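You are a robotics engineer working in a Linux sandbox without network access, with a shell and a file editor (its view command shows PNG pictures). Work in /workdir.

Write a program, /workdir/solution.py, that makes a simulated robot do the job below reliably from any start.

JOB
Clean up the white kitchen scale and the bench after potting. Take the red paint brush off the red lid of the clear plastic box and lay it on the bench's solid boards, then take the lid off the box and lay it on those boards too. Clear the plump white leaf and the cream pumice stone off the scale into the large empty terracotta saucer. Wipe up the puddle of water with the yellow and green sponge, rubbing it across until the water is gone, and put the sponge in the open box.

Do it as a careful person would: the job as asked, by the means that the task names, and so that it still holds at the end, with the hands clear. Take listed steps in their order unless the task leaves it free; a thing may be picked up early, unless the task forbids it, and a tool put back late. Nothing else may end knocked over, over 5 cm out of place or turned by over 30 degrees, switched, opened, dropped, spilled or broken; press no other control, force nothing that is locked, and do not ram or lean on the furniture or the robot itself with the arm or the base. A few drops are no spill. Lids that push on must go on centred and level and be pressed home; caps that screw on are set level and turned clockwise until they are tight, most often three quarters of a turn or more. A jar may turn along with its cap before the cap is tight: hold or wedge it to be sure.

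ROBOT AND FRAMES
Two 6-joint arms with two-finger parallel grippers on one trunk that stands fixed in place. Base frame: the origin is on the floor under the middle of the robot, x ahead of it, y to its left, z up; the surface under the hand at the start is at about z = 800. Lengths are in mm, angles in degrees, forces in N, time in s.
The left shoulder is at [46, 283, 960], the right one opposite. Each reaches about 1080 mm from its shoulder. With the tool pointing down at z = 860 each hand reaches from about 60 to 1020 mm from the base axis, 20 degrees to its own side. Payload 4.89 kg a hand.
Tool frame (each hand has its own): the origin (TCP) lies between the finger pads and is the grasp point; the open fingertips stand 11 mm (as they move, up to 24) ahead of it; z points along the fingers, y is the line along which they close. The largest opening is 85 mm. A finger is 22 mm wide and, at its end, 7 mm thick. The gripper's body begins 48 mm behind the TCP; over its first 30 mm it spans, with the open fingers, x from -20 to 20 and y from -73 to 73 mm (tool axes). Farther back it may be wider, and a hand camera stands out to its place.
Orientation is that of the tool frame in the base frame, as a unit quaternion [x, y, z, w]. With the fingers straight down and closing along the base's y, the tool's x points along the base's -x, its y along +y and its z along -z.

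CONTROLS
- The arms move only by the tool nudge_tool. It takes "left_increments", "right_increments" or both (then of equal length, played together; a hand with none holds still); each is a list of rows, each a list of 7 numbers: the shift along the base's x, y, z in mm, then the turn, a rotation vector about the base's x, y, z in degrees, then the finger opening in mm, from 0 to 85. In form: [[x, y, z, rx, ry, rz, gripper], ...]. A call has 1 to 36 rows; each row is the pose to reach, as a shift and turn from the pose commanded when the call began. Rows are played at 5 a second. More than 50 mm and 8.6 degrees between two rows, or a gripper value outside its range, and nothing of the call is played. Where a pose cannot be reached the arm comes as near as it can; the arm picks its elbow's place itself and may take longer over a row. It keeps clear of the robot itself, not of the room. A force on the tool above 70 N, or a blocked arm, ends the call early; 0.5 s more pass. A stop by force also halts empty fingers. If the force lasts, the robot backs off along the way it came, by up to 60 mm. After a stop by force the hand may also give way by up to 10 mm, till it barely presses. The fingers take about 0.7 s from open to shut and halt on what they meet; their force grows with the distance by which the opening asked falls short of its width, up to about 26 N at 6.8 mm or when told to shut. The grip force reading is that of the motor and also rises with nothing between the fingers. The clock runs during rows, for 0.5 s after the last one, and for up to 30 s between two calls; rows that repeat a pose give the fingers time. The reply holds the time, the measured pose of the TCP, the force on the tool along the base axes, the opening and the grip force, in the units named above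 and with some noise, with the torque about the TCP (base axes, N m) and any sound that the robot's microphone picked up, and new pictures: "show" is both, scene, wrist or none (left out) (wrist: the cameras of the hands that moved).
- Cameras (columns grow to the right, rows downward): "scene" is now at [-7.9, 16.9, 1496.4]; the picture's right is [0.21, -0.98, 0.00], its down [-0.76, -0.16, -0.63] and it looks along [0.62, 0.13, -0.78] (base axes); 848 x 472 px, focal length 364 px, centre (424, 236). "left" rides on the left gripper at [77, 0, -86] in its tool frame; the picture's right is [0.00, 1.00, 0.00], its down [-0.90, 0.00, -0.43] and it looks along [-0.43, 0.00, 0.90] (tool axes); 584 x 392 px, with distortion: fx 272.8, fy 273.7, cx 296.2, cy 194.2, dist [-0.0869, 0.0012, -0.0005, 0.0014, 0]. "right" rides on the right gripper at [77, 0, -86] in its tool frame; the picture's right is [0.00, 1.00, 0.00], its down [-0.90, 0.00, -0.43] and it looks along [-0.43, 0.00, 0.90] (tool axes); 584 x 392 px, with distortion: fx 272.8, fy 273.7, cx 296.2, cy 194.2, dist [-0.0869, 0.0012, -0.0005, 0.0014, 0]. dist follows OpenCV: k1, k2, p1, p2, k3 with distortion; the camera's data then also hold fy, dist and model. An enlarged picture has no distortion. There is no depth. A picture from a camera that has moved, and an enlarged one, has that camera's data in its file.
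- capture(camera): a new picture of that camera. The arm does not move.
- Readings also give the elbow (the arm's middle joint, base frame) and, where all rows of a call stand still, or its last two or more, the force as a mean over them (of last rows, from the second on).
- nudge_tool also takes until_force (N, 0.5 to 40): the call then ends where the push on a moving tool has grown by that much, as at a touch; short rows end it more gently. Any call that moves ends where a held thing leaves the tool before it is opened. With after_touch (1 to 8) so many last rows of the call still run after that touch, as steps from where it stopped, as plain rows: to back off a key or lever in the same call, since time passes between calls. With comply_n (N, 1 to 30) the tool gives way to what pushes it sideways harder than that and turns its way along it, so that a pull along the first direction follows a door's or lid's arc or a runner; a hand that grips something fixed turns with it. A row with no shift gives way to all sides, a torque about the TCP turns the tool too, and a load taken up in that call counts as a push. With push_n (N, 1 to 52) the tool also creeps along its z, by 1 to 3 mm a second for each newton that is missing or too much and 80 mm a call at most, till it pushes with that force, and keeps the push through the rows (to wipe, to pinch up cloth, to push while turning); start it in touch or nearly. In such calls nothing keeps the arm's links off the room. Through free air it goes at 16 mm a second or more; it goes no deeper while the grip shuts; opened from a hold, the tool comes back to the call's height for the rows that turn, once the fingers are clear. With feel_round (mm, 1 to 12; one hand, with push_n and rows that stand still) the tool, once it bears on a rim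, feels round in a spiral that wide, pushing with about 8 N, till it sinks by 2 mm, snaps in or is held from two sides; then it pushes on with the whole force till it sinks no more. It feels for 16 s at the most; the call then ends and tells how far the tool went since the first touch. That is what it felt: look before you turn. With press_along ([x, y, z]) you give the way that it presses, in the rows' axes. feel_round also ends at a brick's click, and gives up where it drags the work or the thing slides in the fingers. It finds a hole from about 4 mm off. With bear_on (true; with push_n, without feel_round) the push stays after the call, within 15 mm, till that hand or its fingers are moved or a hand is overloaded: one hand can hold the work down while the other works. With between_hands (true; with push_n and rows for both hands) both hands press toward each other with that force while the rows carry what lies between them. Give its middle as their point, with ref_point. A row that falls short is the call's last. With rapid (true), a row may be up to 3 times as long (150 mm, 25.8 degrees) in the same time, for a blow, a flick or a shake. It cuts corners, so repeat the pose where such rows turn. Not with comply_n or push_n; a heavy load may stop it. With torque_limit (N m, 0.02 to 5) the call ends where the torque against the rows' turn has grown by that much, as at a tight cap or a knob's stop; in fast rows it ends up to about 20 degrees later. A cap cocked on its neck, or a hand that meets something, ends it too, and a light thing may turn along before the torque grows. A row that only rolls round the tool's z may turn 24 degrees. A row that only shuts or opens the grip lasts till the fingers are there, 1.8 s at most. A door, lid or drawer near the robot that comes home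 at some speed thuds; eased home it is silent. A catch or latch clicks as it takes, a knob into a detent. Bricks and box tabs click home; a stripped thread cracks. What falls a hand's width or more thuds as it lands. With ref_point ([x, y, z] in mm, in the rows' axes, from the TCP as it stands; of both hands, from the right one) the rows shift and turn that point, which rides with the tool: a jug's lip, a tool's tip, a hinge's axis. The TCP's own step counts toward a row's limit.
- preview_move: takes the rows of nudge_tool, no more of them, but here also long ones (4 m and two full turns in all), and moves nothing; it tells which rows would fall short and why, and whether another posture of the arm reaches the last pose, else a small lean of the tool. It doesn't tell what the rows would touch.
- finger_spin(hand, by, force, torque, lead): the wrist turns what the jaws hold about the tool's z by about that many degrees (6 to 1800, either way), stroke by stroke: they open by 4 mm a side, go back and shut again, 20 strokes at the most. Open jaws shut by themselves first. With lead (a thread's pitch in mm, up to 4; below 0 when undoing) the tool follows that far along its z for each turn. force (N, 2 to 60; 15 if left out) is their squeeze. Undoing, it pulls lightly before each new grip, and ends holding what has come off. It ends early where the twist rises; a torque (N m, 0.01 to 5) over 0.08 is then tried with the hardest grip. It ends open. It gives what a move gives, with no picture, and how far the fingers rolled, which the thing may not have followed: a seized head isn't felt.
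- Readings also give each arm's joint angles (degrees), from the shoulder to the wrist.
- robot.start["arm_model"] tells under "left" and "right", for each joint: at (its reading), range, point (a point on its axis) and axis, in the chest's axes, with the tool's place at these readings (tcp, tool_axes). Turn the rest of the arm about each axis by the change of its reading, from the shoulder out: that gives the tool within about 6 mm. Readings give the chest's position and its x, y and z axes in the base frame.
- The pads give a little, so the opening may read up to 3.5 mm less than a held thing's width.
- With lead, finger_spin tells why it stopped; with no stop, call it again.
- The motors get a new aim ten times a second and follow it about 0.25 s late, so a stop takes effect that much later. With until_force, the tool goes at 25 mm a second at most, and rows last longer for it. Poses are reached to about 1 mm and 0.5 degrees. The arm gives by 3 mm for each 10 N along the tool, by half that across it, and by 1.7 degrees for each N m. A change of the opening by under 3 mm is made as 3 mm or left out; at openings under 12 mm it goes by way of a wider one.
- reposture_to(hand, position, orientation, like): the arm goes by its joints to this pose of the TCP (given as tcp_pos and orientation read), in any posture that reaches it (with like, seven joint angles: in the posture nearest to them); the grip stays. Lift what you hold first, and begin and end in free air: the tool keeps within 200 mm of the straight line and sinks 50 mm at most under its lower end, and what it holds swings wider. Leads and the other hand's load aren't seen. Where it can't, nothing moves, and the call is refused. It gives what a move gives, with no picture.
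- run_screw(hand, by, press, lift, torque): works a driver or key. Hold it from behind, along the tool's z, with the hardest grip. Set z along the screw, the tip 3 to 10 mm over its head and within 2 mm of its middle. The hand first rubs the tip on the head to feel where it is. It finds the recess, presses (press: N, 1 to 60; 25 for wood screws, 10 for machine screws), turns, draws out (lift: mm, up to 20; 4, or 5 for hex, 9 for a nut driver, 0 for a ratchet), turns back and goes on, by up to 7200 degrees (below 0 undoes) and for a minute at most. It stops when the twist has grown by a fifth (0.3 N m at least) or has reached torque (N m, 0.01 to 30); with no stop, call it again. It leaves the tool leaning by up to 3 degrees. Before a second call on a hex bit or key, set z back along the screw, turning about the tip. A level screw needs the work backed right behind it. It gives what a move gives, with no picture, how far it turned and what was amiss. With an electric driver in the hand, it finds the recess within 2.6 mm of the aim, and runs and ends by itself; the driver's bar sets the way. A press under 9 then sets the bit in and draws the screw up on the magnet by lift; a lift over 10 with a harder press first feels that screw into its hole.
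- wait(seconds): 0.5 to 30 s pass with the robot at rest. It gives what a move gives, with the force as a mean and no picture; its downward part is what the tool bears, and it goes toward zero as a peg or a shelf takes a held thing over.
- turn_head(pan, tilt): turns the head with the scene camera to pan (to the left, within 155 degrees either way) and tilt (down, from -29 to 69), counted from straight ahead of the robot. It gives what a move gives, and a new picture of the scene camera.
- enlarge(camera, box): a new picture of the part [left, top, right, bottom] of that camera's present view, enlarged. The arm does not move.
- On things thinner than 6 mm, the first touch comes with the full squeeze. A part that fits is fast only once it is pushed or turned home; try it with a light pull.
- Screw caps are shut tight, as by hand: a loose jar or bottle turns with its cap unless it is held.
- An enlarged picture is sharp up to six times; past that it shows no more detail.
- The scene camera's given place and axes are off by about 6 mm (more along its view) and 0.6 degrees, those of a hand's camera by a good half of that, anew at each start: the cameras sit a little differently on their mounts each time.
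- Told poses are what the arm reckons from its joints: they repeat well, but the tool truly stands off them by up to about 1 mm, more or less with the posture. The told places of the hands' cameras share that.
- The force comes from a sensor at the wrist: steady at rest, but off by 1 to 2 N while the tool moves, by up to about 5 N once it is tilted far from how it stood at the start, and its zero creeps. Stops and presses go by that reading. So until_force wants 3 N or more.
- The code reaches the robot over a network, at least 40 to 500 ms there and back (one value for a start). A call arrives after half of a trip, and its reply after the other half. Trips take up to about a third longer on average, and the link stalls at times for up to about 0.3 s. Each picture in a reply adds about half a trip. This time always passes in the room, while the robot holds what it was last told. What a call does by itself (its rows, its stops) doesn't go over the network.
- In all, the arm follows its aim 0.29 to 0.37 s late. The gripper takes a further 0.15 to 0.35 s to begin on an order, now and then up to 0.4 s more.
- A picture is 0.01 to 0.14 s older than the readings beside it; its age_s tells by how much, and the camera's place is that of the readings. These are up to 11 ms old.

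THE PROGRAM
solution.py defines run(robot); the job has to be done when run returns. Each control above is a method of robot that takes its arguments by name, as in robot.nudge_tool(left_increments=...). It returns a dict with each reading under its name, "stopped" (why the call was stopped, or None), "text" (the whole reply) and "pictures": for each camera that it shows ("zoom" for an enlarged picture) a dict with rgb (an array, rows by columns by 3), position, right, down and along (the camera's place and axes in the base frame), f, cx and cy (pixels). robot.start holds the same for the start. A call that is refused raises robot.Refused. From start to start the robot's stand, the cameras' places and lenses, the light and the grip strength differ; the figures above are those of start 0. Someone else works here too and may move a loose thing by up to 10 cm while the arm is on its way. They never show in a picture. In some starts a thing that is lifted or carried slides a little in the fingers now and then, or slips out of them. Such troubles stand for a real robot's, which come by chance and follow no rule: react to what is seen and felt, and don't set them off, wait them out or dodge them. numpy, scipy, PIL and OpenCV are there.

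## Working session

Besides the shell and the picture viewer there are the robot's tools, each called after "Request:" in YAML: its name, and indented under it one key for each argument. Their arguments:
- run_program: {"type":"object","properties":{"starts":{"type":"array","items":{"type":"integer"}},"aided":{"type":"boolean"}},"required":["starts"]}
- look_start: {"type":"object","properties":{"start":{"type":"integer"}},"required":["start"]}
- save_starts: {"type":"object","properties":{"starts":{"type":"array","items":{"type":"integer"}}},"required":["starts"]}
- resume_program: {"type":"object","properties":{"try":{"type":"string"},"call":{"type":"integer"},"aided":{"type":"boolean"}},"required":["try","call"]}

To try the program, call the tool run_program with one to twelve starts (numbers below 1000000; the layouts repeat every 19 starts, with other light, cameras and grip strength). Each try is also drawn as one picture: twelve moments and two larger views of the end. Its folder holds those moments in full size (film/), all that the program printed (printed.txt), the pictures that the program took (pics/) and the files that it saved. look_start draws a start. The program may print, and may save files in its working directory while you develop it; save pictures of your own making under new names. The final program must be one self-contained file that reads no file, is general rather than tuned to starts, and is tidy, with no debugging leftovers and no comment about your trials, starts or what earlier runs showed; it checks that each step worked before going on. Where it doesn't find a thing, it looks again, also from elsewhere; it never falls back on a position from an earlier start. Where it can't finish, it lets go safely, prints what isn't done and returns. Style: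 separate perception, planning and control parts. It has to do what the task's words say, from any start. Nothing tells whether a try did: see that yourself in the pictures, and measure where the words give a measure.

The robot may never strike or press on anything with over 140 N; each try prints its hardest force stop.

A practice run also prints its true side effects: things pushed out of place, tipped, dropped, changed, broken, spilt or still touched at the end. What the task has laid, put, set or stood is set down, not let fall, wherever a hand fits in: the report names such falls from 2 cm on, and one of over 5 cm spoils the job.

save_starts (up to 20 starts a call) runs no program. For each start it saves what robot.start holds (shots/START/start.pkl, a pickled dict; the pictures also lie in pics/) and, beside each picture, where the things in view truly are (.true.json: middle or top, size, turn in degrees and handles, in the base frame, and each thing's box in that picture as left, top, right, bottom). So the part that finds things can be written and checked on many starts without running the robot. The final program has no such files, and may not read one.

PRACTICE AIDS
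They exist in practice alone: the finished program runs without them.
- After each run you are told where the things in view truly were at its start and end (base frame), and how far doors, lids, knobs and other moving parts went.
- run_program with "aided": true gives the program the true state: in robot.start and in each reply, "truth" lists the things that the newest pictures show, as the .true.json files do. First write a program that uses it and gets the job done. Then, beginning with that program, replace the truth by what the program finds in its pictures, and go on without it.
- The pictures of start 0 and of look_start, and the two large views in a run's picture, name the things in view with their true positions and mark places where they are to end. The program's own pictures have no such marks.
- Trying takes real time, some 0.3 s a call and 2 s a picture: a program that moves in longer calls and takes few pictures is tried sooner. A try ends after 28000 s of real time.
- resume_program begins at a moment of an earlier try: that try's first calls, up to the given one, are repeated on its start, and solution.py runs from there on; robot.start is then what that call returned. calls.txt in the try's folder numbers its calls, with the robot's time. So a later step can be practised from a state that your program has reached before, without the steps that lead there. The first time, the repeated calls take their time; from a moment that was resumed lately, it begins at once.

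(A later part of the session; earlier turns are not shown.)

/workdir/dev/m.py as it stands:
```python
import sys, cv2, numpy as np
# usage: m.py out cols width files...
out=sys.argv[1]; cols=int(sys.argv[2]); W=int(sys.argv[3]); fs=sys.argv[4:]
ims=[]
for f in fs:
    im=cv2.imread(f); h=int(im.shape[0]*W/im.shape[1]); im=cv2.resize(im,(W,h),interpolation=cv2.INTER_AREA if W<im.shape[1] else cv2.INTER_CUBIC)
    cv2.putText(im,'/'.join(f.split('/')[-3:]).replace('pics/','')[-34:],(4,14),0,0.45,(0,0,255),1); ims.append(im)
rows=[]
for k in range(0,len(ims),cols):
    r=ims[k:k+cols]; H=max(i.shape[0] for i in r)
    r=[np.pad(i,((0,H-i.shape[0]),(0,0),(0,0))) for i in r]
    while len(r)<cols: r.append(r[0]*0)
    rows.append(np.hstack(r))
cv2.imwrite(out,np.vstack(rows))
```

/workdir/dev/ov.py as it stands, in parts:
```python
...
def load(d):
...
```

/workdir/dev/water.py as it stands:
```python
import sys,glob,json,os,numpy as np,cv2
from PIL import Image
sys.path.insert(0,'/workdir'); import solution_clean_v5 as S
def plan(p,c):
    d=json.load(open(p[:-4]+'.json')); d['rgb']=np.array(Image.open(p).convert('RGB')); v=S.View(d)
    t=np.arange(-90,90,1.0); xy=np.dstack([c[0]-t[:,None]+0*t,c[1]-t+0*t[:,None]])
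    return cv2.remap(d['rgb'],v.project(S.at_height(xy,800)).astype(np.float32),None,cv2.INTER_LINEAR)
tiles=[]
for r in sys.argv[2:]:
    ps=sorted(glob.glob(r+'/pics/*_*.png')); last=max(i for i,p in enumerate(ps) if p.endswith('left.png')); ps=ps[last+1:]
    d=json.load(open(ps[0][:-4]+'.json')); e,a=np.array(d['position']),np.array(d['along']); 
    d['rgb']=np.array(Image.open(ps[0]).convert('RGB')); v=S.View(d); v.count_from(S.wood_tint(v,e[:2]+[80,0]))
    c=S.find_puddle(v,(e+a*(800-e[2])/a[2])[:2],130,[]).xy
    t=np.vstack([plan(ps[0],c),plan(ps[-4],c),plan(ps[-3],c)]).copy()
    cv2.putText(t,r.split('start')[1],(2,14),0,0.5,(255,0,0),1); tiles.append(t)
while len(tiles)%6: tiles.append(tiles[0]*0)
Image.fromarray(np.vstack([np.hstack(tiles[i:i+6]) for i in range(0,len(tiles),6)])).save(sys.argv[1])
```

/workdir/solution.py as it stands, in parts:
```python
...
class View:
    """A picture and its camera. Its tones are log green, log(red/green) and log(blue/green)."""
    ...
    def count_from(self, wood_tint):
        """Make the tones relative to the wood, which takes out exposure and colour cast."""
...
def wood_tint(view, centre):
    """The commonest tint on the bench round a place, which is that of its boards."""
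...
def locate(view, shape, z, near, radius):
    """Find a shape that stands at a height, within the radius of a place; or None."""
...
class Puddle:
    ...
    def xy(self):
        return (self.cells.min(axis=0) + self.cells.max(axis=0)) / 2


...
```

View /workdir/viz/water.png

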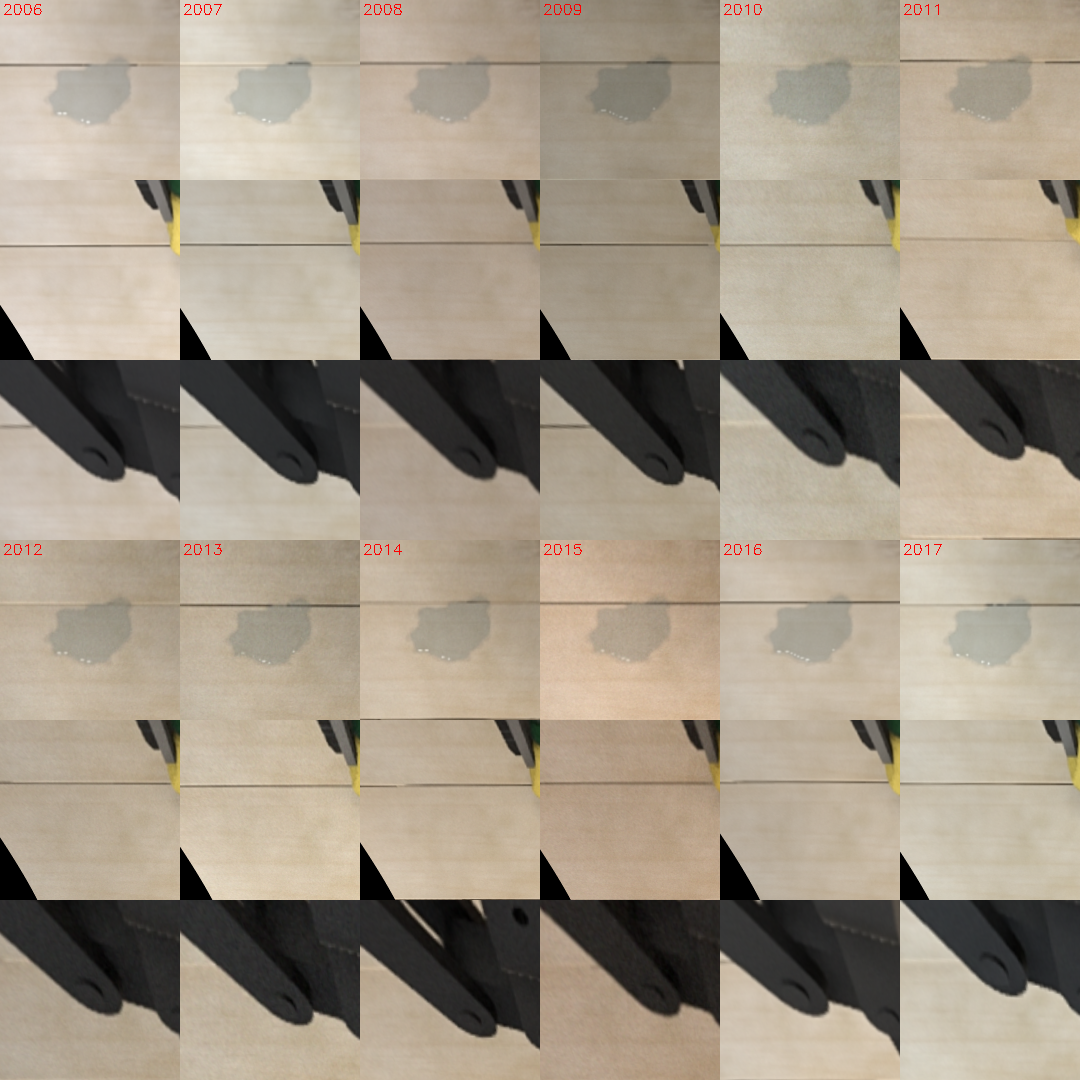

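Request:
run_program:
  starts: [2018,2019,2020,2021,2022,2023,2024,2025,2026,2027,2028,2029]
  aided: false

```text
start 2018: the program ran to its end; ended at 359 s after 209 calls; force stops 0; side effects: none; picture: runs/050_start2018/film.png
truly, at the start (base frame, mm): paint brush middle [667.0, -215.0, 872.0], turned 11.0 degrees; potting bench top [760.0, -200.0, 800.0], turned -90.0 degrees; cuttings box middle [650.0, -200.0, 830.0], turned 1.0 degrees; cocoon plant leaf middle [691.0, 255.0, 823.0], turned -90.0 degrees; pot saucer middle [890.0, 220.0, 810.0], turned -90.0 degrees; pumice stone middle [692.0, 183.0, 829.0], turned -88.0 degrees; sponge middle [670.0, 0.0, 816.0]; lid middle [650.0, -200.0, 859.0], turned 1.0 degrees; kitchen scale tare button middle [584.0, 165.0, 819.0], slid to -0.0 (shut 0.0, open 2.0); kitchen scale middle [670.0, 220.0, 809.0], turned -90.0 degrees
truly, at the end (base frame, mm): paint brush middle [661.0, -500.0, 806.0], turned 1.0 degrees; potting bench top [760.0, -200.0, 800.0], turned -90.0 degrees; cuttings box middle [650.0, -199.0, 830.0], turned 0.0 degrees; cocoon plant leaf middle [909.0, 220.0, 810.0], turned 0.0 degrees; pot saucer middle [890.0, 220.0, 810.0], turned -90.0 degrees; pumice stone middle [867.0, 224.0, 816.0], turned -90.0 degrees; sponge middle [643.0, -200.0, 820.0]; kitchen scale tare button middle [584.0, 165.0, 819.0], slid to -0.0 (shut 0.0, open 2.0); lid middle [660.0, -341.0, 813.0], turned 0.0 degrees; kitchen scale middle [670.0, 220.0, 809.0], turned -90.0 degrees; sprung prong of the tweezer spoon middle [676.0, -722.0, 805.0], turned to -0.0 degrees (shut 0.0, open 15.0)
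truly, parts that move: kitchen scale tare button slides from 0 (shut) to 2 (open) mm: -0 at the start, -0 to -0 on the way, -0 at the end; sprung prong of the tweezer spoon turns from 0 (shut) to 15 (open) degrees: -0 at the start, -0 to -0 on the way, -0 at the end; label drawer slides from 0 (shut) to 320 (open) mm: 0 at the start, 0 to 0 on the way, 0 at the end; tool drawer slides from 0 (shut) to 320 (open) mm: 0 at the start, 0 to 0 on the way, 0 at the end; cloth drawer slides from 0 (shut) to 320 (open) mm: 0 at the start, 0 to 0 on the way, 0 at the end
Setback: what the right hand held has slipped out.
The job is done.

start 2019: the program ran to its end; ended at 316 s after 182 calls; force stops 0; side effects: none; picture: runs/050_start2019/film.png
truly, at the start (base frame, mm): paint brush middle [667.0, -265.0, 872.0], turned 11.0 degrees; potting bench top [760.0, -250.0, 800.0], turned -90.0 degrees; cuttings box middle [650.0, -250.0, 830.0], turned 1.0 degrees; cocoon plant leaf middle [691.0, 205.0, 823.0], turned -90.0 degrees; pot saucer middle [890.0, 170.0, 810.0], turned -90.0 degrees; pumice stone middle [692.0, 133.0, 829.0], turned -88.0 degrees; sponge middle [670.0, -50.0, 816.0]; lid middle [650.0, -250.0, 859.0], turned 1.0 degrees; kitchen scale tare button middle [584.0, 115.0, 819.0], slid to -0.0 (shut 0.0, open 2.0); kitchen scale middle [670.0, 170.0, 809.0], turned -90.0 degrees; tool drawer middle [716.0, -250.0, 705.0], slid to 0.0 (shut 0.0, open 320.0)
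truly, at the end (base frame, mm): paint brush middle [662.0, -550.0, 806.0], turned 1.0 degrees; potting bench top [760.0, -250.0, 800.0], turned -90.0 degrees; cuttings box middle [650.0, -250.0, 830.0], turned 1.0 degrees; cocoon plant leaf middle [906.0, 171.0, 810.0], turned 1.0 degrees; pot saucer middle [890.0, 170.0, 810.0], turned -90.0 degrees; pumice stone middle [867.0, 167.0, 816.0], turned -89.0 degrees; sponge middle [645.0, -249.0, 820.0]; lid middle [660.0, -392.0, 813.0], turned 0.0 degrees; kitchen scale tare button middle [584.0, 115.0, 819.0], slid to -0.0 (shut 0.0, open 2.0); kitchen scale middle [670.0, 170.0, 809.0], turned -90.0 degrees
truly, parts that move: kitchen scale tare button slides from 0 (shut) to 2 (open) mm: -0 at the start, -0 to -0 on the way, -0 at the end; tool drawer slides from 0 (shut) to 320 (open) mm: 0 at the start, 0 to 0 on the way, 0 at the end; label drawer slides from 0 (shut) to 320 (open) mm: 0 at the start, 0 to 0 on the way, 0 at the end; sprung prong of the tweezer spoon turns from 0 (shut) to 15 (open) degrees: -0 at the start, -0 to -0 on the way, -0 at the end; cloth drawer slides from 0 (shut) to 320 (open) mm: 0 at the start, 0 to 0 on the way, 0 at the end
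The job is done.

start 2020: the program ran to its end; ended at 364 s after 190 calls; force stops 0; side effects: none; picture: runs/050_start2020/film.png
truly, at the start (base frame, mm): paint brush middle [667.0, -315.0, 872.0], turned 11.0 degrees; potting bench top [760.0, -300.0, 800.0], turned -90.0 degrees; cuttings box middle [650.0, -300.0, 830.0], turned 1.0 degrees; cocoon plant leaf middle [691.0, 155.0, 823.0], turned -90.0 degrees; pot saucer middle [890.0, 120.0, 810.0], turned -90.0 degrees; pumice stone middle [692.0, 83.0, 829.0], turned -88.0 degrees; sponge middle [670.0, -100.0, 816.0]; kitchen scale tare button middle [584.0, 65.0, 819.0], slid to -0.0 (shut 0.0, open 2.0); kitchen scale middle [670.0, 120.0, 809.0], turned -90.0 degrees; lid middle [650.0, -300.0, 859.0], turned 1.0 degrees; lid middle [900.0, 255.0, 894.0], turned -90.0 degrees; label drawer middle [717.0, 238.0, 705.0], slid to 0.0 (shut 0.0, open 320.0)
truly, at the end (base frame, mm): paint brush middle [662.0, -600.0, 806.0], turned 1.0 degrees; potting bench top [760.0, -300.0, 800.0], turned -90.0 degrees; cuttings box middle [652.0, -298.0, 830.0], turned 0.0 degrees; cocoon plant leaf middle [909.0, 120.0, 810.0], turned 0.0 degrees; pot saucer middle [890.0, 120.0, 810.0], turned -90.0 degrees; pumice stone middle [866.0, 118.0, 816.0], turned -89.0 degrees; sponge middle [648.0, -297.0, 820.0]; lid middle [658.0, -440.0, 813.0], turned 0.0 degrees; kitchen scale tare button middle [584.0, 65.0, 819.0], slid to -0.0 (shut 0.0, open 2.0); kitchen scale middle [670.0, 120.0, 809.0], turned -90.0 degrees
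truly, parts that move: kitchen scale tare button slides from 0 (shut) to 2 (open) mm: -0 at the start, -0 to -0 on the way, -0 at the end; label drawer slides from 0 (shut) to 320 (open) mm: 0 at the start, 0 to 0 on the way, 0 at the end; tool drawer slides from 0 (shut) to 320 (open) mm: 0 at the start, 0 to 0 on the way, 0 at the end; sprung prong of the tweezer spoon turns from 0 (shut) to 15 (open) degrees: -0 at the start, -0 to -0 on the way, -0 at the end; cloth drawer slides from 0 (shut) to 320 (open) mm: 0 at the start, 0 to 0 on the way, 0 at the end
The job is done.

start 2021: the program ran to its end; ended at 338 s after 192 calls; force stops 0; side effects: none; picture: runs/050_start2021/film.png
truly, at the start (base frame, mm): paint brush middle [717.0, -265.0, 872.0], turned 11.0 degrees; potting bench top [810.0, -250.0, 800.0], turned -90.0 degrees; cuttings box middle [700.0, -250.0, 830.0], turned 1.0 degrees; cocoon plant leaf middle [741.0, 205.0, 823.0], turned -90.0 degrees; pot saucer middle [940.0, 170.0, 810.0], turned -90.0 degrees; pumice stone middle [742.0, 133.0, 829.0], turned -88.0 degrees; sponge middle [720.0, -50.0, 816.0]; lid middle [700.0, -250.0, 859.0], turned 1.0 degrees; kitchen scale tare button middle [634.0, 115.0, 819.0], slid to -0.0 (shut 0.0, open 2.0); shrivelled leaf middle [893.0, -482.0, 803.0], turned -55.0 degrees; kitchen scale middle [720.0, 170.0, 809.0], turned -90.0 degrees; tool drawer middle [766.0, -250.0, 705.0], slid to 0.0 (shut 0.0, open 320.0); cream glazed pot middle [925.0, -635.0, 858.0], turned -90.0 degrees
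truly, at the end (base frame, mm): paint brush middle [711.0, -551.0, 806.0], turned 1.0 degrees; potting bench top [810.0, -250.0, 800.0], turned -90.0 degrees; cuttings box middle [701.0, -249.0, 830.0], turned 0.0 degrees; cocoon plant leaf middle [958.0, 170.0, 810.0], turned -1.0 degrees; pot saucer middle [940.0, 170.0, 810.0], turned -90.0 degrees; pumice stone middle [916.0, 171.0, 816.0], turned -89.0 degrees; sponge middle [694.0, -249.0, 820.0]; lid middle [708.0, -391.0, 813.0], turned 0.0 degrees; kitchen scale tare button middle [634.0, 115.0, 819.0], slid to -0.0 (shut 0.0, open 2.0); kitchen scale middle [720.0, 170.0, 809.0], turned -90.0 degrees
truly, parts that move: kitchen scale tare button slides from 0 (shut) to 2 (open) mm: -0 at the start, -0 to -0 on the way, -0 at the end; tool drawer slides from 0 (shut) to 320 (open) mm: 0 at the start, 0 to 0 on the way, 0 at the end; label drawer slides from 0 (shut) to 320 (open) mm: 0 at the start, 0 to 0 on the way, 0 at the end; sprung prong of the tweezer spoon turns from 0 (shut) to 15 (open) degrees: -0 at the start, -0 to -0 on the way, -0 at the end; cloth drawer slides from 0 (shut) to 320 (open) mm: 0 at the start, 0 to 0 on the way, 0 at the end
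The job is done.

start 2022: the program ran to its end; ended at 320 s after 182 calls; force stops 0; side effects: none; picture: runs/050_start2022/film.png
truly, at the start (base frame, mm): paint brush middle [667.0, -215.0, 872.0], turned 11.0 degrees; cuttings box middle [650.0, -200.0, 830.0], turned 1.0 degrees; cocoon plant leaf middle [691.0, 255.0, 823.0], turned -90.0 degrees; pot saucer middle [890.0, 220.0, 810.0], turned -90.0 degrees; pumice stone middle [692.0, 183.0, 829.0], turned -88.0 degrees; sponge middle [670.0, 0.0, 816.0]; lid middle [650.0, -200.0, 859.0], turned 1.0 degrees; kitchen scale tare button middle [584.0, 165.0, 819.0], slid to -0.0 (shut 0.0, open 2.0); kitchen scale middle [670.0, 220.0, 809.0], turned -90.0 degrees; tool drawer middle [716.0, -200.0, 705.0], slid to 0.0 (shut 0.0, open 320.0)
truly, at the end (base frame, mm): paint brush middle [662.0, -500.0, 806.0], turned 1.0 degrees; potting bench top [760.0, -200.0, 800.0], turned -90.0 degrees; cuttings box middle [652.0, -198.0, 830.0], turned 0.0 degrees; cocoon plant leaf middle [906.0, 220.0, 810.0], turned 0.0 degrees; pot saucer middle [890.0, 220.0, 810.0], turned -90.0 degrees; pumice stone middle [867.0, 226.0, 816.0], turned -96.0 degrees; sponge middle [647.0, -199.0, 820.0]; kitchen scale tare button middle [584.0, 165.0, 819.0], slid to -0.0 (shut 0.0, open 2.0); lid middle [659.0, -342.0, 813.0], turned -1.0 degrees; kitchen scale middle [670.0, 220.0, 809.0], turned -90.0 degrees; sprung prong of the tweezer spoon middle [676.0, -722.0, 805.0], turned to -0.0 degrees (shut 0.0, open 15.0)
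truly, parts that move: kitchen scale tare button slides from 0 (shut) to 2 (open) mm: -0 at the start, -0 to -0 on the way, -0 at the end; tool drawer slides from 0 (shut) to 320 (open) mm: 0 at the start, 0 to 0 on the way, 0 at the end; sprung prong of the tweezer spoon turns from 0 (shut) to 15 (open) degrees: -0 at the start, -0 to -0 on the way, -0 at the end; label drawer slides from 0 (shut) to 320 (open) mm: 0 at the start, 0 to 0 on the way, 0 at the end; cloth drawer slides from 0 (shut) to 320 (open) mm: 0 at the start, 0 to 0 on the way, 0 at the end
The job is done.

start 2023: the program ran to its end; ended at 327 s after 184 calls; force stops 0; side effects: none; picture: runs/050_start2023/film.png
truly, at the start (base frame, mm): paint brush middle [667.0, -265.0, 872.0], turned 11.0 degrees; potting bench top [760.0, -250.0, 800.0], turned -90.0 degrees; cuttings box middle [650.0, -250.0, 830.0], turned 1.0 degrees; cocoon plant leaf middle [691.0, 205.0, 823.0], turned -90.0 degrees; pot saucer middle [890.0, 170.0, 810.0], turned -90.0 degrees; pumice stone middle [692.0, 133.0, 829.0], turned -88.0 degrees; sponge middle [670.0, -50.0, 816.0]; kitchen scale tare button middle [584.0, 115.0, 819.0], slid to -0.0 (shut 0.0, open 2.0); lid middle [650.0, -250.0, 859.0], turned 1.0 degrees; kitchen scale middle [670.0, 170.0, 809.0], turned -90.0 degrees; shrivelled leaf middle [843.0, -482.0, 803.0], turned -55.0 degrees; tool drawer middle [716.0, -250.0, 705.0], slid to 0.0 (shut 0.0, open 320.0); cream glazed pot middle [875.0, -635.0, 858.0], turned -90.0 degrees; lid middle [900.0, 305.0, 894.0], turned -90.0 degrees
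truly, at the end (base frame, mm): paint brush middle [662.0, -551.0, 806.0], turned 1.0 degrees; potting bench top [760.0, -250.0, 800.0], turned -90.0 degrees; cuttings box middle [650.0, -250.0, 830.0], turned 1.0 degrees; cocoon plant leaf middle [907.0, 170.0, 810.0], turned 1.0 degrees; pot saucer middle [890.0, 170.0, 810.0], turned -90.0 degrees; pumice stone middle [865.0, 171.0, 816.0], turned -88.0 degrees; sponge middle [644.0, -250.0, 820.0]; lid middle [659.0, -392.0, 813.0], turned 1.0 degrees; kitchen scale tare button middle [584.0, 115.0, 819.0], slid to -0.0 (shut 0.0, open 2.0); kitchen scale middle [670.0, 170.0, 809.0], turned -90.0 degrees
truly, parts that move: kitchen scale tare button slides from 0 (shut) to 2 (open) mm: -0 at the start, -0 to -0 on the way, -0 at the end; tool drawer slides from 0 (shut) to 320 (open) mm: 0 at the start, 0 to 0 on the way, 0 at the end; label drawer slides from 0 (shut) to 320 (open) mm: 0 at the start, 0 to 0 on the way, 0 at the end; sprung prong of the tweezer spoon turns from 0 (shut) to 15 (open) degrees: -0 at the start, -0 to -0 on the way, -0 at the end; cloth drawer slides from 0 (shut) to 320 (open) mm: 0 at the start, 0 to 0 on the way, 0 at the end
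The job is done.

start 2024: the program ran to its end; ended at 323 s after 190 calls; force stops 0; side effects: none; picture: runs/050_start2024/film.png
truly, at the start (base frame, mm): paint brush middle [667.0, -315.0, 872.0], turned 11.0 degrees; potting bench top [760.0, -300.0, 800.0], turned -90.0 degrees; cuttings box middle [650.0, -300.0, 830.0], turned 1.0 degrees; cocoon plant leaf middle [691.0, 155.0, 823.0], turned -90.0 degrees; pot saucer middle [890.0, 120.0, 810.0], turned -90.0 degrees; pumice stone middle [692.0, 83.0, 829.0], turned -88.0 degrees; sponge middle [670.0, -100.0, 816.0]; lid middle [650.0, -300.0, 859.0], turned 1.0 degrees; kitchen scale tare button middle [584.0, 65.0, 819.0], slid to -0.0 (shut 0.0, open 2.0); kitchen scale middle [670.0, 120.0, 809.0], turned -90.0 degrees; lid middle [900.0, 255.0, 894.0], turned -90.0 degrees
truly, at the end (base frame, mm): paint brush middle [662.0, -600.0, 806.0], turned 0.0 degrees; potting bench top [760.0, -300.0, 800.0], turned -90.0 degrees; cuttings box middle [651.0, -299.0, 830.0], turned 1.0 degrees; cocoon plant leaf middle [911.0, 120.0, 810.0], turned 0.0 degrees; pot saucer middle [890.0, 120.0, 810.0], turned -90.0 degrees; pumice stone middle [867.0, 120.0, 816.0], turned -89.0 degrees; sponge middle [647.0, -299.0, 820.0]; lid middle [659.0, -442.0, 813.0], turned 0.0 degrees; kitchen scale tare button middle [584.0, 65.0, 819.0], slid to -0.0 (shut 0.0, open 2.0); kitchen scale middle [670.0, 120.0, 809.0], turned -90.0 degrees
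truly, parts that move: kitchen scale tare button slides from 0 (shut) to 2 (open) mm: -0 at the start, -0 to -0 on the way, -0 at the end; label drawer slides from 0 (shut) to 320 (open) mm: 0 at the start, 0 to 0 on the way, 0 at the end; tool drawer slides from 0 (shut) to 320 (open) mm: 0 at the start, 0 to 0 on the way, 0 at the end; sprung prong of the tweezer spoon turns from 0 (shut) to 15 (open) degrees: -0 at the start, -0 to -0 on the way, -0 at the end; cloth drawer slides from 0 (shut) to 320 (open) mm: 0 at the start, 0 to 0 on the way, 0 at the end
The job is done.

start 2025: the program ran to its end; ended at 304 s after 192 calls; force stops 0; side effects: none; picture: runs/050_start2025/film.png
truly, at the start (base frame, mm): paint brush middle [717.0, -265.0, 872.0], turned 11.0 degrees; cuttings box middle [700.0, -250.0, 830.0], turned 1.0 degrees; cocoon plant leaf middle [741.0, 205.0, 823.0], turned -90.0 degrees; pot saucer middle [940.0, 170.0, 810.0], turned -90.0 degrees; pumice stone middle [742.0, 133.0, 829.0], turned -88.0 degrees; sponge middle [720.0, -50.0, 816.0]; lid middle [700.0, -250.0, 859.0], turned 1.0 degrees; kitchen scale tare button middle [634.0, 115.0, 819.0], slid to -0.0 (shut 0.0, open 2.0); kitchen scale middle [720.0, 170.0, 809.0], turned -90.0 degrees
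truly, at the end (base frame, mm): paint brush middle [710.0, -549.0, 806.0], turned 1.0 degrees; potting bench top [810.0, -250.0, 800.0], turned -90.0 degrees; cuttings box middle [702.0, -249.0, 830.0], turned 0.0 degrees; cocoon plant leaf middle [959.0, 169.0, 810.0], turned -1.0 degrees; pot saucer middle [940.0, 170.0, 810.0], turned -90.0 degrees; pumice stone middle [916.0, 173.0, 816.0], turned -92.0 degrees; sponge middle [696.0, -250.0, 820.0]; lid middle [710.0, -391.0, 813.0], turned 0.0 degrees; kitchen scale tare button middle [634.0, 115.0, 819.0], slid to -0.0 (shut 0.0, open 2.0); kitchen scale middle [720.0, 170.0, 809.0], turned -90.0 degrees
truly, parts that move: kitchen scale tare button slides from 0 (shut) to 2 (open) mm: -0 at the start, -0 to -0 on the way, -0 at the end; label drawer slides from 0 (shut) to 320 (open) mm: 0 at the start, 0 to 0 on the way, 0 at the end; tool drawer slides from 0 (shut) to 320 (open) mm: 0 at the start, 0 to 0 on the way, 0 at the end; sprung prong of the tweezer spoon turns from 0 (shut) to 15 (open) degrees: -0 at the start, -0 to -0 on the way, -0 at the end; cloth drawer slides from 0 (shut) to 320 (open) mm: 0 at the start, 0 to 0 on the way, 0 at the end
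The job is done.

start 2026: the program ran to its end; ended at 320 s after 183 calls; force stops 0; side effects: none; picture: runs/050_start2026/film.png
truly, at the start (base frame, mm): paint brush middle [667.0, -215.0, 872.0], turned 11.0 degrees; potting bench top [760.0, -200.0, 800.0], turned -90.0 degrees; cuttings box middle [650.0, -200.0, 830.0], turned 1.0 degrees; cocoon plant leaf middle [691.0, 255.0, 823.0], turned -90.0 degrees; pot saucer middle [890.0, 220.0, 810.0], turned -90.0 degrees; pumice stone middle [692.0, 183.0, 829.0], turned -88.0 degrees; sponge middle [670.0, 0.0, 816.0]; kitchen scale middle [670.0, 220.0, 809.0], turned -90.0 degrees; kitchen scale tare button middle [584.0, 165.0, 819.0], slid to -0.0 (shut 0.0, open 2.0); lid middle [650.0, -200.0, 859.0], turned 1.0 degrees; lid middle [900.0, 355.0, 894.0], turned -90.0 degrees; fertiliser jar middle [900.0, 355.0, 849.0], turned -90.0 degrees; label drawer middle [717.0, 338.0, 705.0], slid to 0.0 (shut 0.0, open 320.0)
truly, at the end (base frame, mm): paint brush middle [662.0, -500.0, 806.0], turned 0.0 degrees; potting bench top [760.0, -200.0, 800.0], turned -90.0 degrees; cuttings box middle [651.0, -199.0, 830.0], turned 1.0 degrees; cocoon plant leaf middle [912.0, 220.0, 810.0], turned 0.0 degrees; pot saucer middle [890.0, 220.0, 810.0], turned -90.0 degrees; pumice stone middle [866.0, 222.0, 816.0], turned -88.0 degrees; sponge middle [644.0, -199.0, 820.0]; kitchen scale tare button middle [584.0, 165.0, 819.0], slid to -0.0 (shut 0.0, open 2.0); lid middle [660.0, -342.0, 813.0], turned 0.0 degrees; kitchen scale middle [670.0, 220.0, 809.0], turned -90.0 degrees; sprung prong of the tweezer spoon middle [676.0, -722.0, 805.0], turned to -0.0 degrees (shut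 0.0, open 15.0)
truly, parts that move: kitchen scale tare button slides from 0 (shut) to 2 (open) mm: -0 at the start, -0 to -0 on the way, -0 at the end; label drawer slides from 0 (shut) to 320 (open) mm: 0 at the start, 0 to 0 on the way, 0 at the end; sprung prong of the tweezer spoon turns from 0 (shut) to 15 (open) degrees: -0 at the start, -0 to -0 on the way, -0 at the end; tool drawer slides from 0 (shut) to 320 (open) mm: 0 at the start, 0 to 0 on the way, 0 at the end; cloth drawer slides from 0 (shut) to 320 (open) mm: 0 at the start, 0 to 0 on the way, 0 at the end
The job is done.

start 2027: the program ran to its end; ended at 331 s after 182 calls; force stops 0; side effects: none; picture: runs/050_start2027/film.png
truly, at the start (base frame, mm): paint brush middle [667.0, -265.0, 872.0], turned 11.0 degrees; potting bench top [760.0, -250.0, 800.0], turned -90.0 degrees; cuttings box middle [650.0, -250.0, 830.0], turned 1.0 degrees; cocoon plant leaf middle [691.0, 205.0, 823.0], turned -90.0 degrees; pot saucer middle [890.0, 170.0, 810.0], turned -90.0 degrees; pumice stone middle [692.0, 133.0, 829.0], turned -88.0 degrees; sponge middle [670.0, -50.0, 816.0]; lid middle [650.0, -250.0, 859.0], turned 1.0 degrees; kitchen scale tare button middle [584.0, 115.0, 819.0], slid to -0.0 (shut 0.0, open 2.0); kitchen scale middle [670.0, 170.0, 809.0], turned -90.0 degrees; tool drawer middle [716.0, -250.0, 705.0], slid to 0.0 (shut 0.0, open 320.0)
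truly, at the end (base frame, mm): paint brush middle [661.0, -551.0, 806.0], turned 1.0 degrees; potting bench top [760.0, -250.0, 800.0], turned -90.0 degrees; cuttings box middle [653.0, -250.0, 830.0], turned 1.0 degrees; cocoon plant leaf middle [907.0, 169.0, 810.0], turned 0.0 degrees; pot saucer middle [890.0, 170.0, 810.0], turned -90.0 degrees; pumice stone middle [866.0, 173.0, 816.0], turned -88.0 degrees; sponge middle [646.0, -250.0, 820.0]; lid middle [659.0, -392.0, 813.0], turned 0.0 degrees; kitchen scale tare button middle [584.0, 115.0, 819.0], slid to -0.0 (shut 0.0, open 2.0); kitchen scale middle [670.0, 170.0, 809.0], turned -90.0 degrees
truly, parts that move: kitchen scale tare button slides from 0 (shut) to 2 (open) mm: -0 at the start, -0 to -0 on the way, -0 at the end; tool drawer slides from 0 (shut) to 320 (open) mm: 0 at the start, 0 to 0 on the way, 0 at the end; label drawer slides from 0 (shut) to 320 (open) mm: 0 at the start, 0 to 0 on the way, 0 at the end; sprung prong of the tweezer spoon turns from 0 (shut) to 15 (open) degrees: -0 at the start, -0 to -0 on the way, -0 at the end; cloth drawer slides from 0 (shut) to 320 (open) mm: 0 at the start, 0 to 0 on the way, 0 at the end
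The job is done.

start 2028: the program ran to its end; ended at 315 s after 189 calls; force stops 0; side effects: none; picture: runs/050_start2028/film.png
truly, at the start (base frame, mm): paint brush middle [667.0, -315.0, 872.0], turned 11.0 degrees; potting bench top [760.0, -300.0, 800.0], turned -90.0 degrees; cuttings box middle [650.0, -300.0, 830.0], turned 1.0 degrees; cocoon plant leaf middle [691.0, 155.0, 823.0], turned -90.0 degrees; pot saucer middle [890.0, 120.0, 810.0], turned -90.0 degrees; pumice stone middle [692.0, 83.0, 829.0], turned -88.0 degrees; sponge middle [670.0, -100.0, 816.0]; kitchen scale tare button middle [584.0, 65.0, 819.0], slid to -0.0 (shut 0.0, open 2.0); kitchen scale middle [670.0, 120.0, 809.0], turned -90.0 degrees; lid middle [650.0, -300.0, 859.0], turned 1.0 degrees; lid middle [900.0, 255.0, 894.0], turned -90.0 degrees; label drawer middle [717.0, 238.0, 705.0], slid to 0.0 (shut 0.0, open 320.0)
truly, at the end (base frame, mm): paint brush middle [661.0, -601.0, 806.0], turned 0.0 degrees; potting bench top [760.0, -300.0, 800.0], turned -90.0 degrees; cuttings box middle [652.0, -300.0, 830.0], turned 1.0 degrees; cocoon plant leaf middle [908.0, 120.0, 810.0], turned 0.0 degrees; pot saucer middle [890.0, 120.0, 810.0], turned -90.0 degrees; pumice stone middle [867.0, 118.0, 816.0], turned -89.0 degrees; sponge middle [646.0, -300.0, 820.0]; lid middle [657.0, -444.0, 813.0], turned 0.0 degrees; kitchen scale tare button middle [584.0, 65.0, 819.0], slid to -0.0 (shut 0.0, open 2.0); kitchen scale middle [670.0, 120.0, 809.0], turned -90.0 degrees
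truly, parts that move: kitchen scale tare button slides from 0 (shut) to 2 (open) mm: -0 at the start, -0 to -0 on the way, -0 at the end; label drawer slides from 0 (shut) to 320 (open) mm: 0 at the start, 0 to 0 on the way, 0 at the end; tool drawer slides from 0 (shut) to 320 (open) mm: 0 at the start, 0 to 0 on the way, 0 at the end; sprung prong of the tweezer spoon turns from 0 (shut) to 15 (open) degrees: -0 at the start, -0 to -0 on the way, -0 at the end; cloth drawer slides from 0 (shut) to 320 (open) mm: 0 at the start, 0 to 0 on the way, 0 at the end
The job is done.

start 2029: the program ran to its end; ended at 294 s after 192 calls; force stops 0; side effects: none; picture: runs/050_start2029/film.png
truly, at the start (base frame, mm): paint brush middle [717.0, -265.0, 872.0], turned 11.0 degrees; potting bench top [810.0, -250.0, 800.0], turned -90.0 degrees; cuttings box middle [700.0, -250.0, 830.0], turned 1.0 degrees; cocoon plant leaf middle [741.0, 205.0, 823.0], turned -90.0 degrees; pot saucer middle [940.0, 170.0, 810.0], turned -90.0 degrees; pumice stone middle [742.0, 133.0, 829.0], turned -88.0 degrees; sponge middle [720.0, -50.0, 816.0]; lid middle [700.0, -250.0, 859.0], turned 1.0 degrees; kitchen scale tare button middle [634.0, 115.0, 819.0], slid to -0.0 (shut 0.0, open 2.0); kitchen scale middle [720.0, 170.0, 809.0], turned -90.0 degrees; lid middle [950.0, 305.0, 894.0], turned -90.0 degrees; tool drawer middle [766.0, -250.0, 705.0], slid to 0.0 (shut 0.0, open 320.0)
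truly, at the end (base frame, mm): paint brush middle [712.0, -550.0, 806.0], turned 0.0 degrees; potting bench top [810.0, -250.0, 800.0], turned -90.0 degrees; cuttings box middle [702.0, -250.0, 830.0], turned 1.0 degrees; cocoon plant leaf middle [956.0, 169.0, 810.0], turned -1.0 degrees; pot saucer middle [940.0, 170.0, 810.0], turned -90.0 degrees; pumice stone middle [916.0, 174.0, 816.0], turned -93.0 degrees; sponge middle [696.0, -250.0, 820.0]; lid middle [710.0, -391.0, 813.0], turned 0.0 degrees; kitchen scale tare button middle [634.0, 115.0, 819.0], slid to -0.0 (shut 0.0, open 2.0); kitchen scale middle [720.0, 170.0, 809.0], turned -90.0 degrees
truly, parts that move: kitchen scale tare button slides from 0 (shut) to 2 (open) mm: -0 at the start, -0 to -0 on the way, -0 at the end; tool drawer slides from 0 (shut) to 320 (open) mm: 0 at the start, 0 to 0 on the way, 0 at the end; label drawer slides from 0 (shut) to 320 (open) mm: 0 at the start, 0 to 0 on the way, 0 at the end; sprung prong of the tweezer spoon turns from 0 (shut) to 15 (open) degrees: -0 at the start, -0 to -0 on the way, -0 at the end; cloth drawer slides from 0 (shut) to 320 (open) mm: 0 at the start, 0 to 0 on the way, 0 at the end
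The job is done.
```

```bash
cd /workdir && python3 dev/water.py viz/water.png runs/050_start20* runs/039_start20* && python3 - <<'E'
from PIL import Image; import numpy as np
a=np.array(Image.open('viz/water.png')); Image.fromarray(np.vstack([a[i:i+360] for i in range(0,len(a),540)])).save('viz/water2.png')
E
ls runs/050_start2018/pics/*right.png | head -18 | xargs -n1 basename | tr '\n' ' '; python3 dev/m.py viz/a.png 4 300 $(ls runs/050_start2018/pics/*right.png | sed -n 6,17p); rm -rf __pycache__; cmp solution.py runs/050_start2029/solution.py && cmp solution.py solution_clean_v5.py && echo same
```

```text
000_right.png 012_right.png 015_right.png 019_right.png 023_right.png 026_right.png 040_right.png 044_right.png 047_right.png 050_right.png 053_right.png 057_right.png 060_right.png 073_right.png 077_right.png 080_right.png 084_right.png 091_right.png same
```

View /workdir/viz/water2.png

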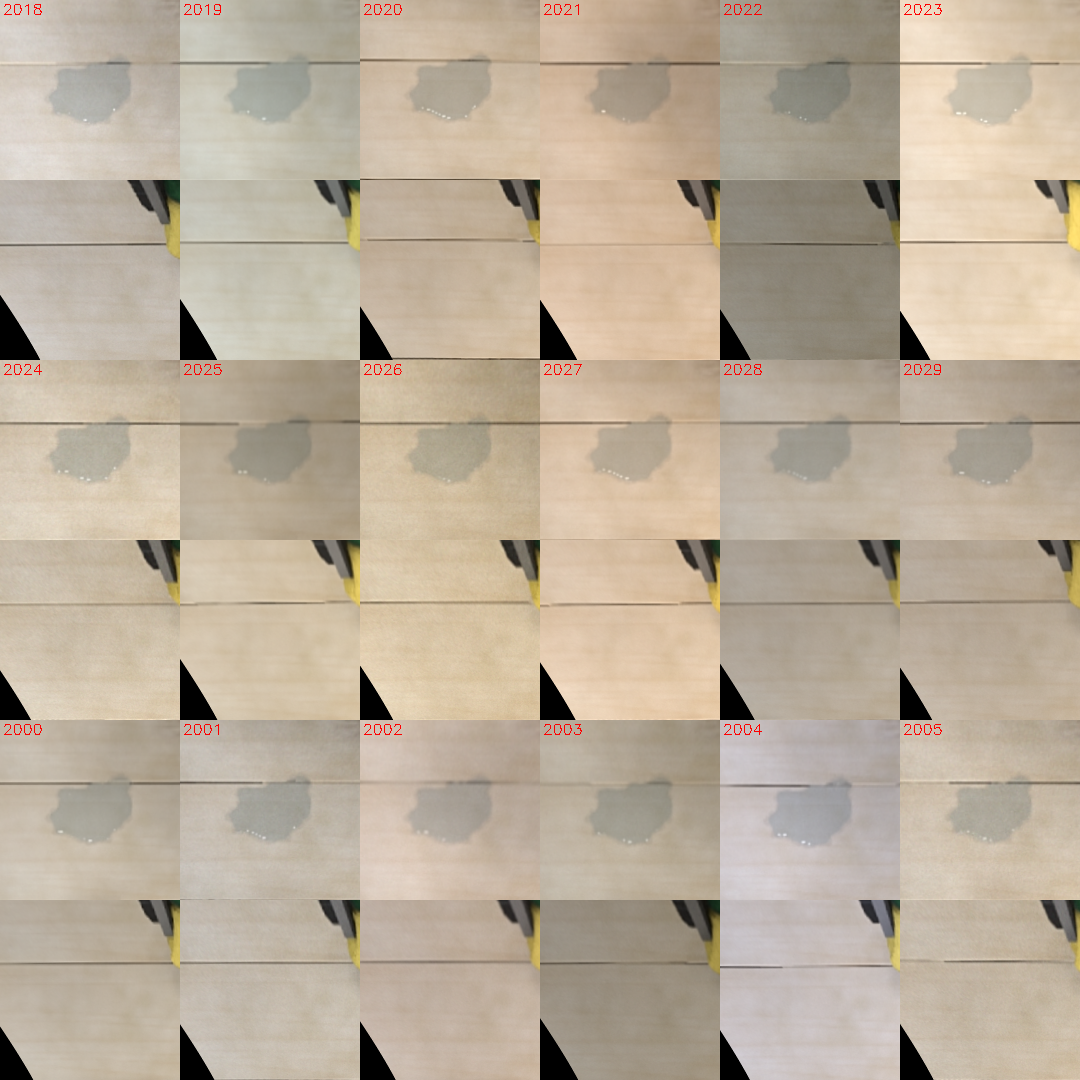

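View /workdir/viz/a.png

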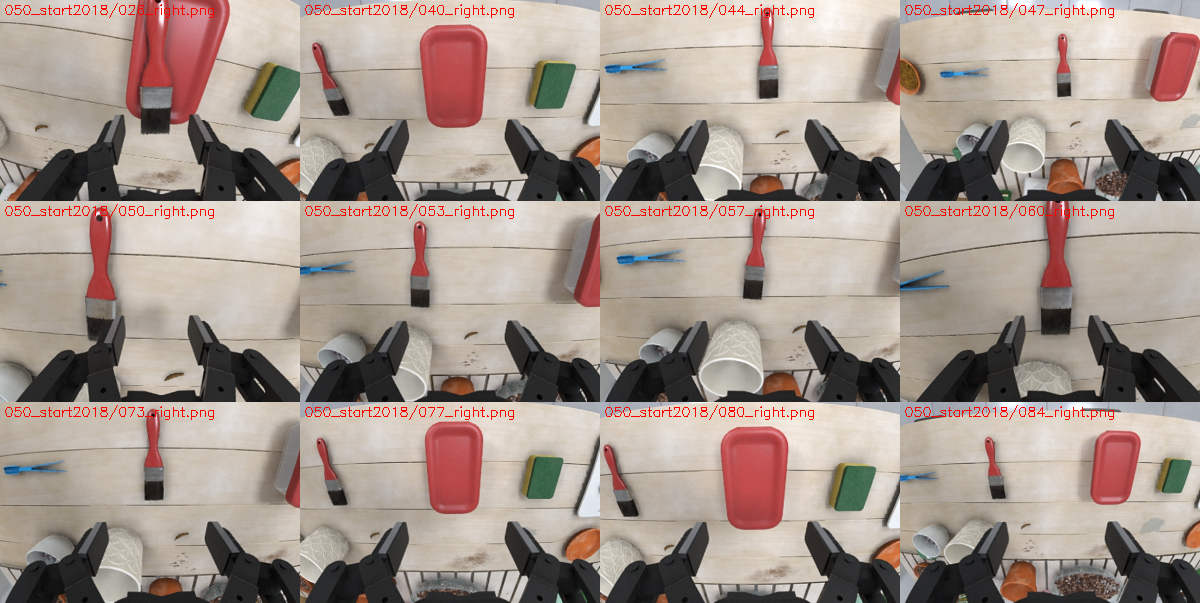

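```bash
cd /workdir && python3 - <<'E'
import json,numpy as np
from PIL import Image
import solution_clean_v5 as S
for n in ('044','047','053','057','073'):
    p=f'runs/050_start2018/pics/{n}_right'; d=json.load(open(p+'.json')); d['rgb']=np.array(Image.open(p+'.png').convert('RGB'))
    v=S.View(d); v.count_from(S.wood_tint(v,np.array([690.,-450]))); t=S.locate(v,S.BRUSH,800,np.array([690.,-480]),130)
    print(n,t.xy.round(),round(t.yaw),round(t.score,2))
E
rm -rf __pycache__; cmp solution.py solution_clean_v5.py && echo same
```

```text
044 [ 687. -468.] 3 0.91
047 [ 687. -469.] 4 0.89
053 [ 705. -537.] -5 0.89
057 [ 705. -538.] -5 0.91
073 [ 686. -496.] 1 0.91
same
```

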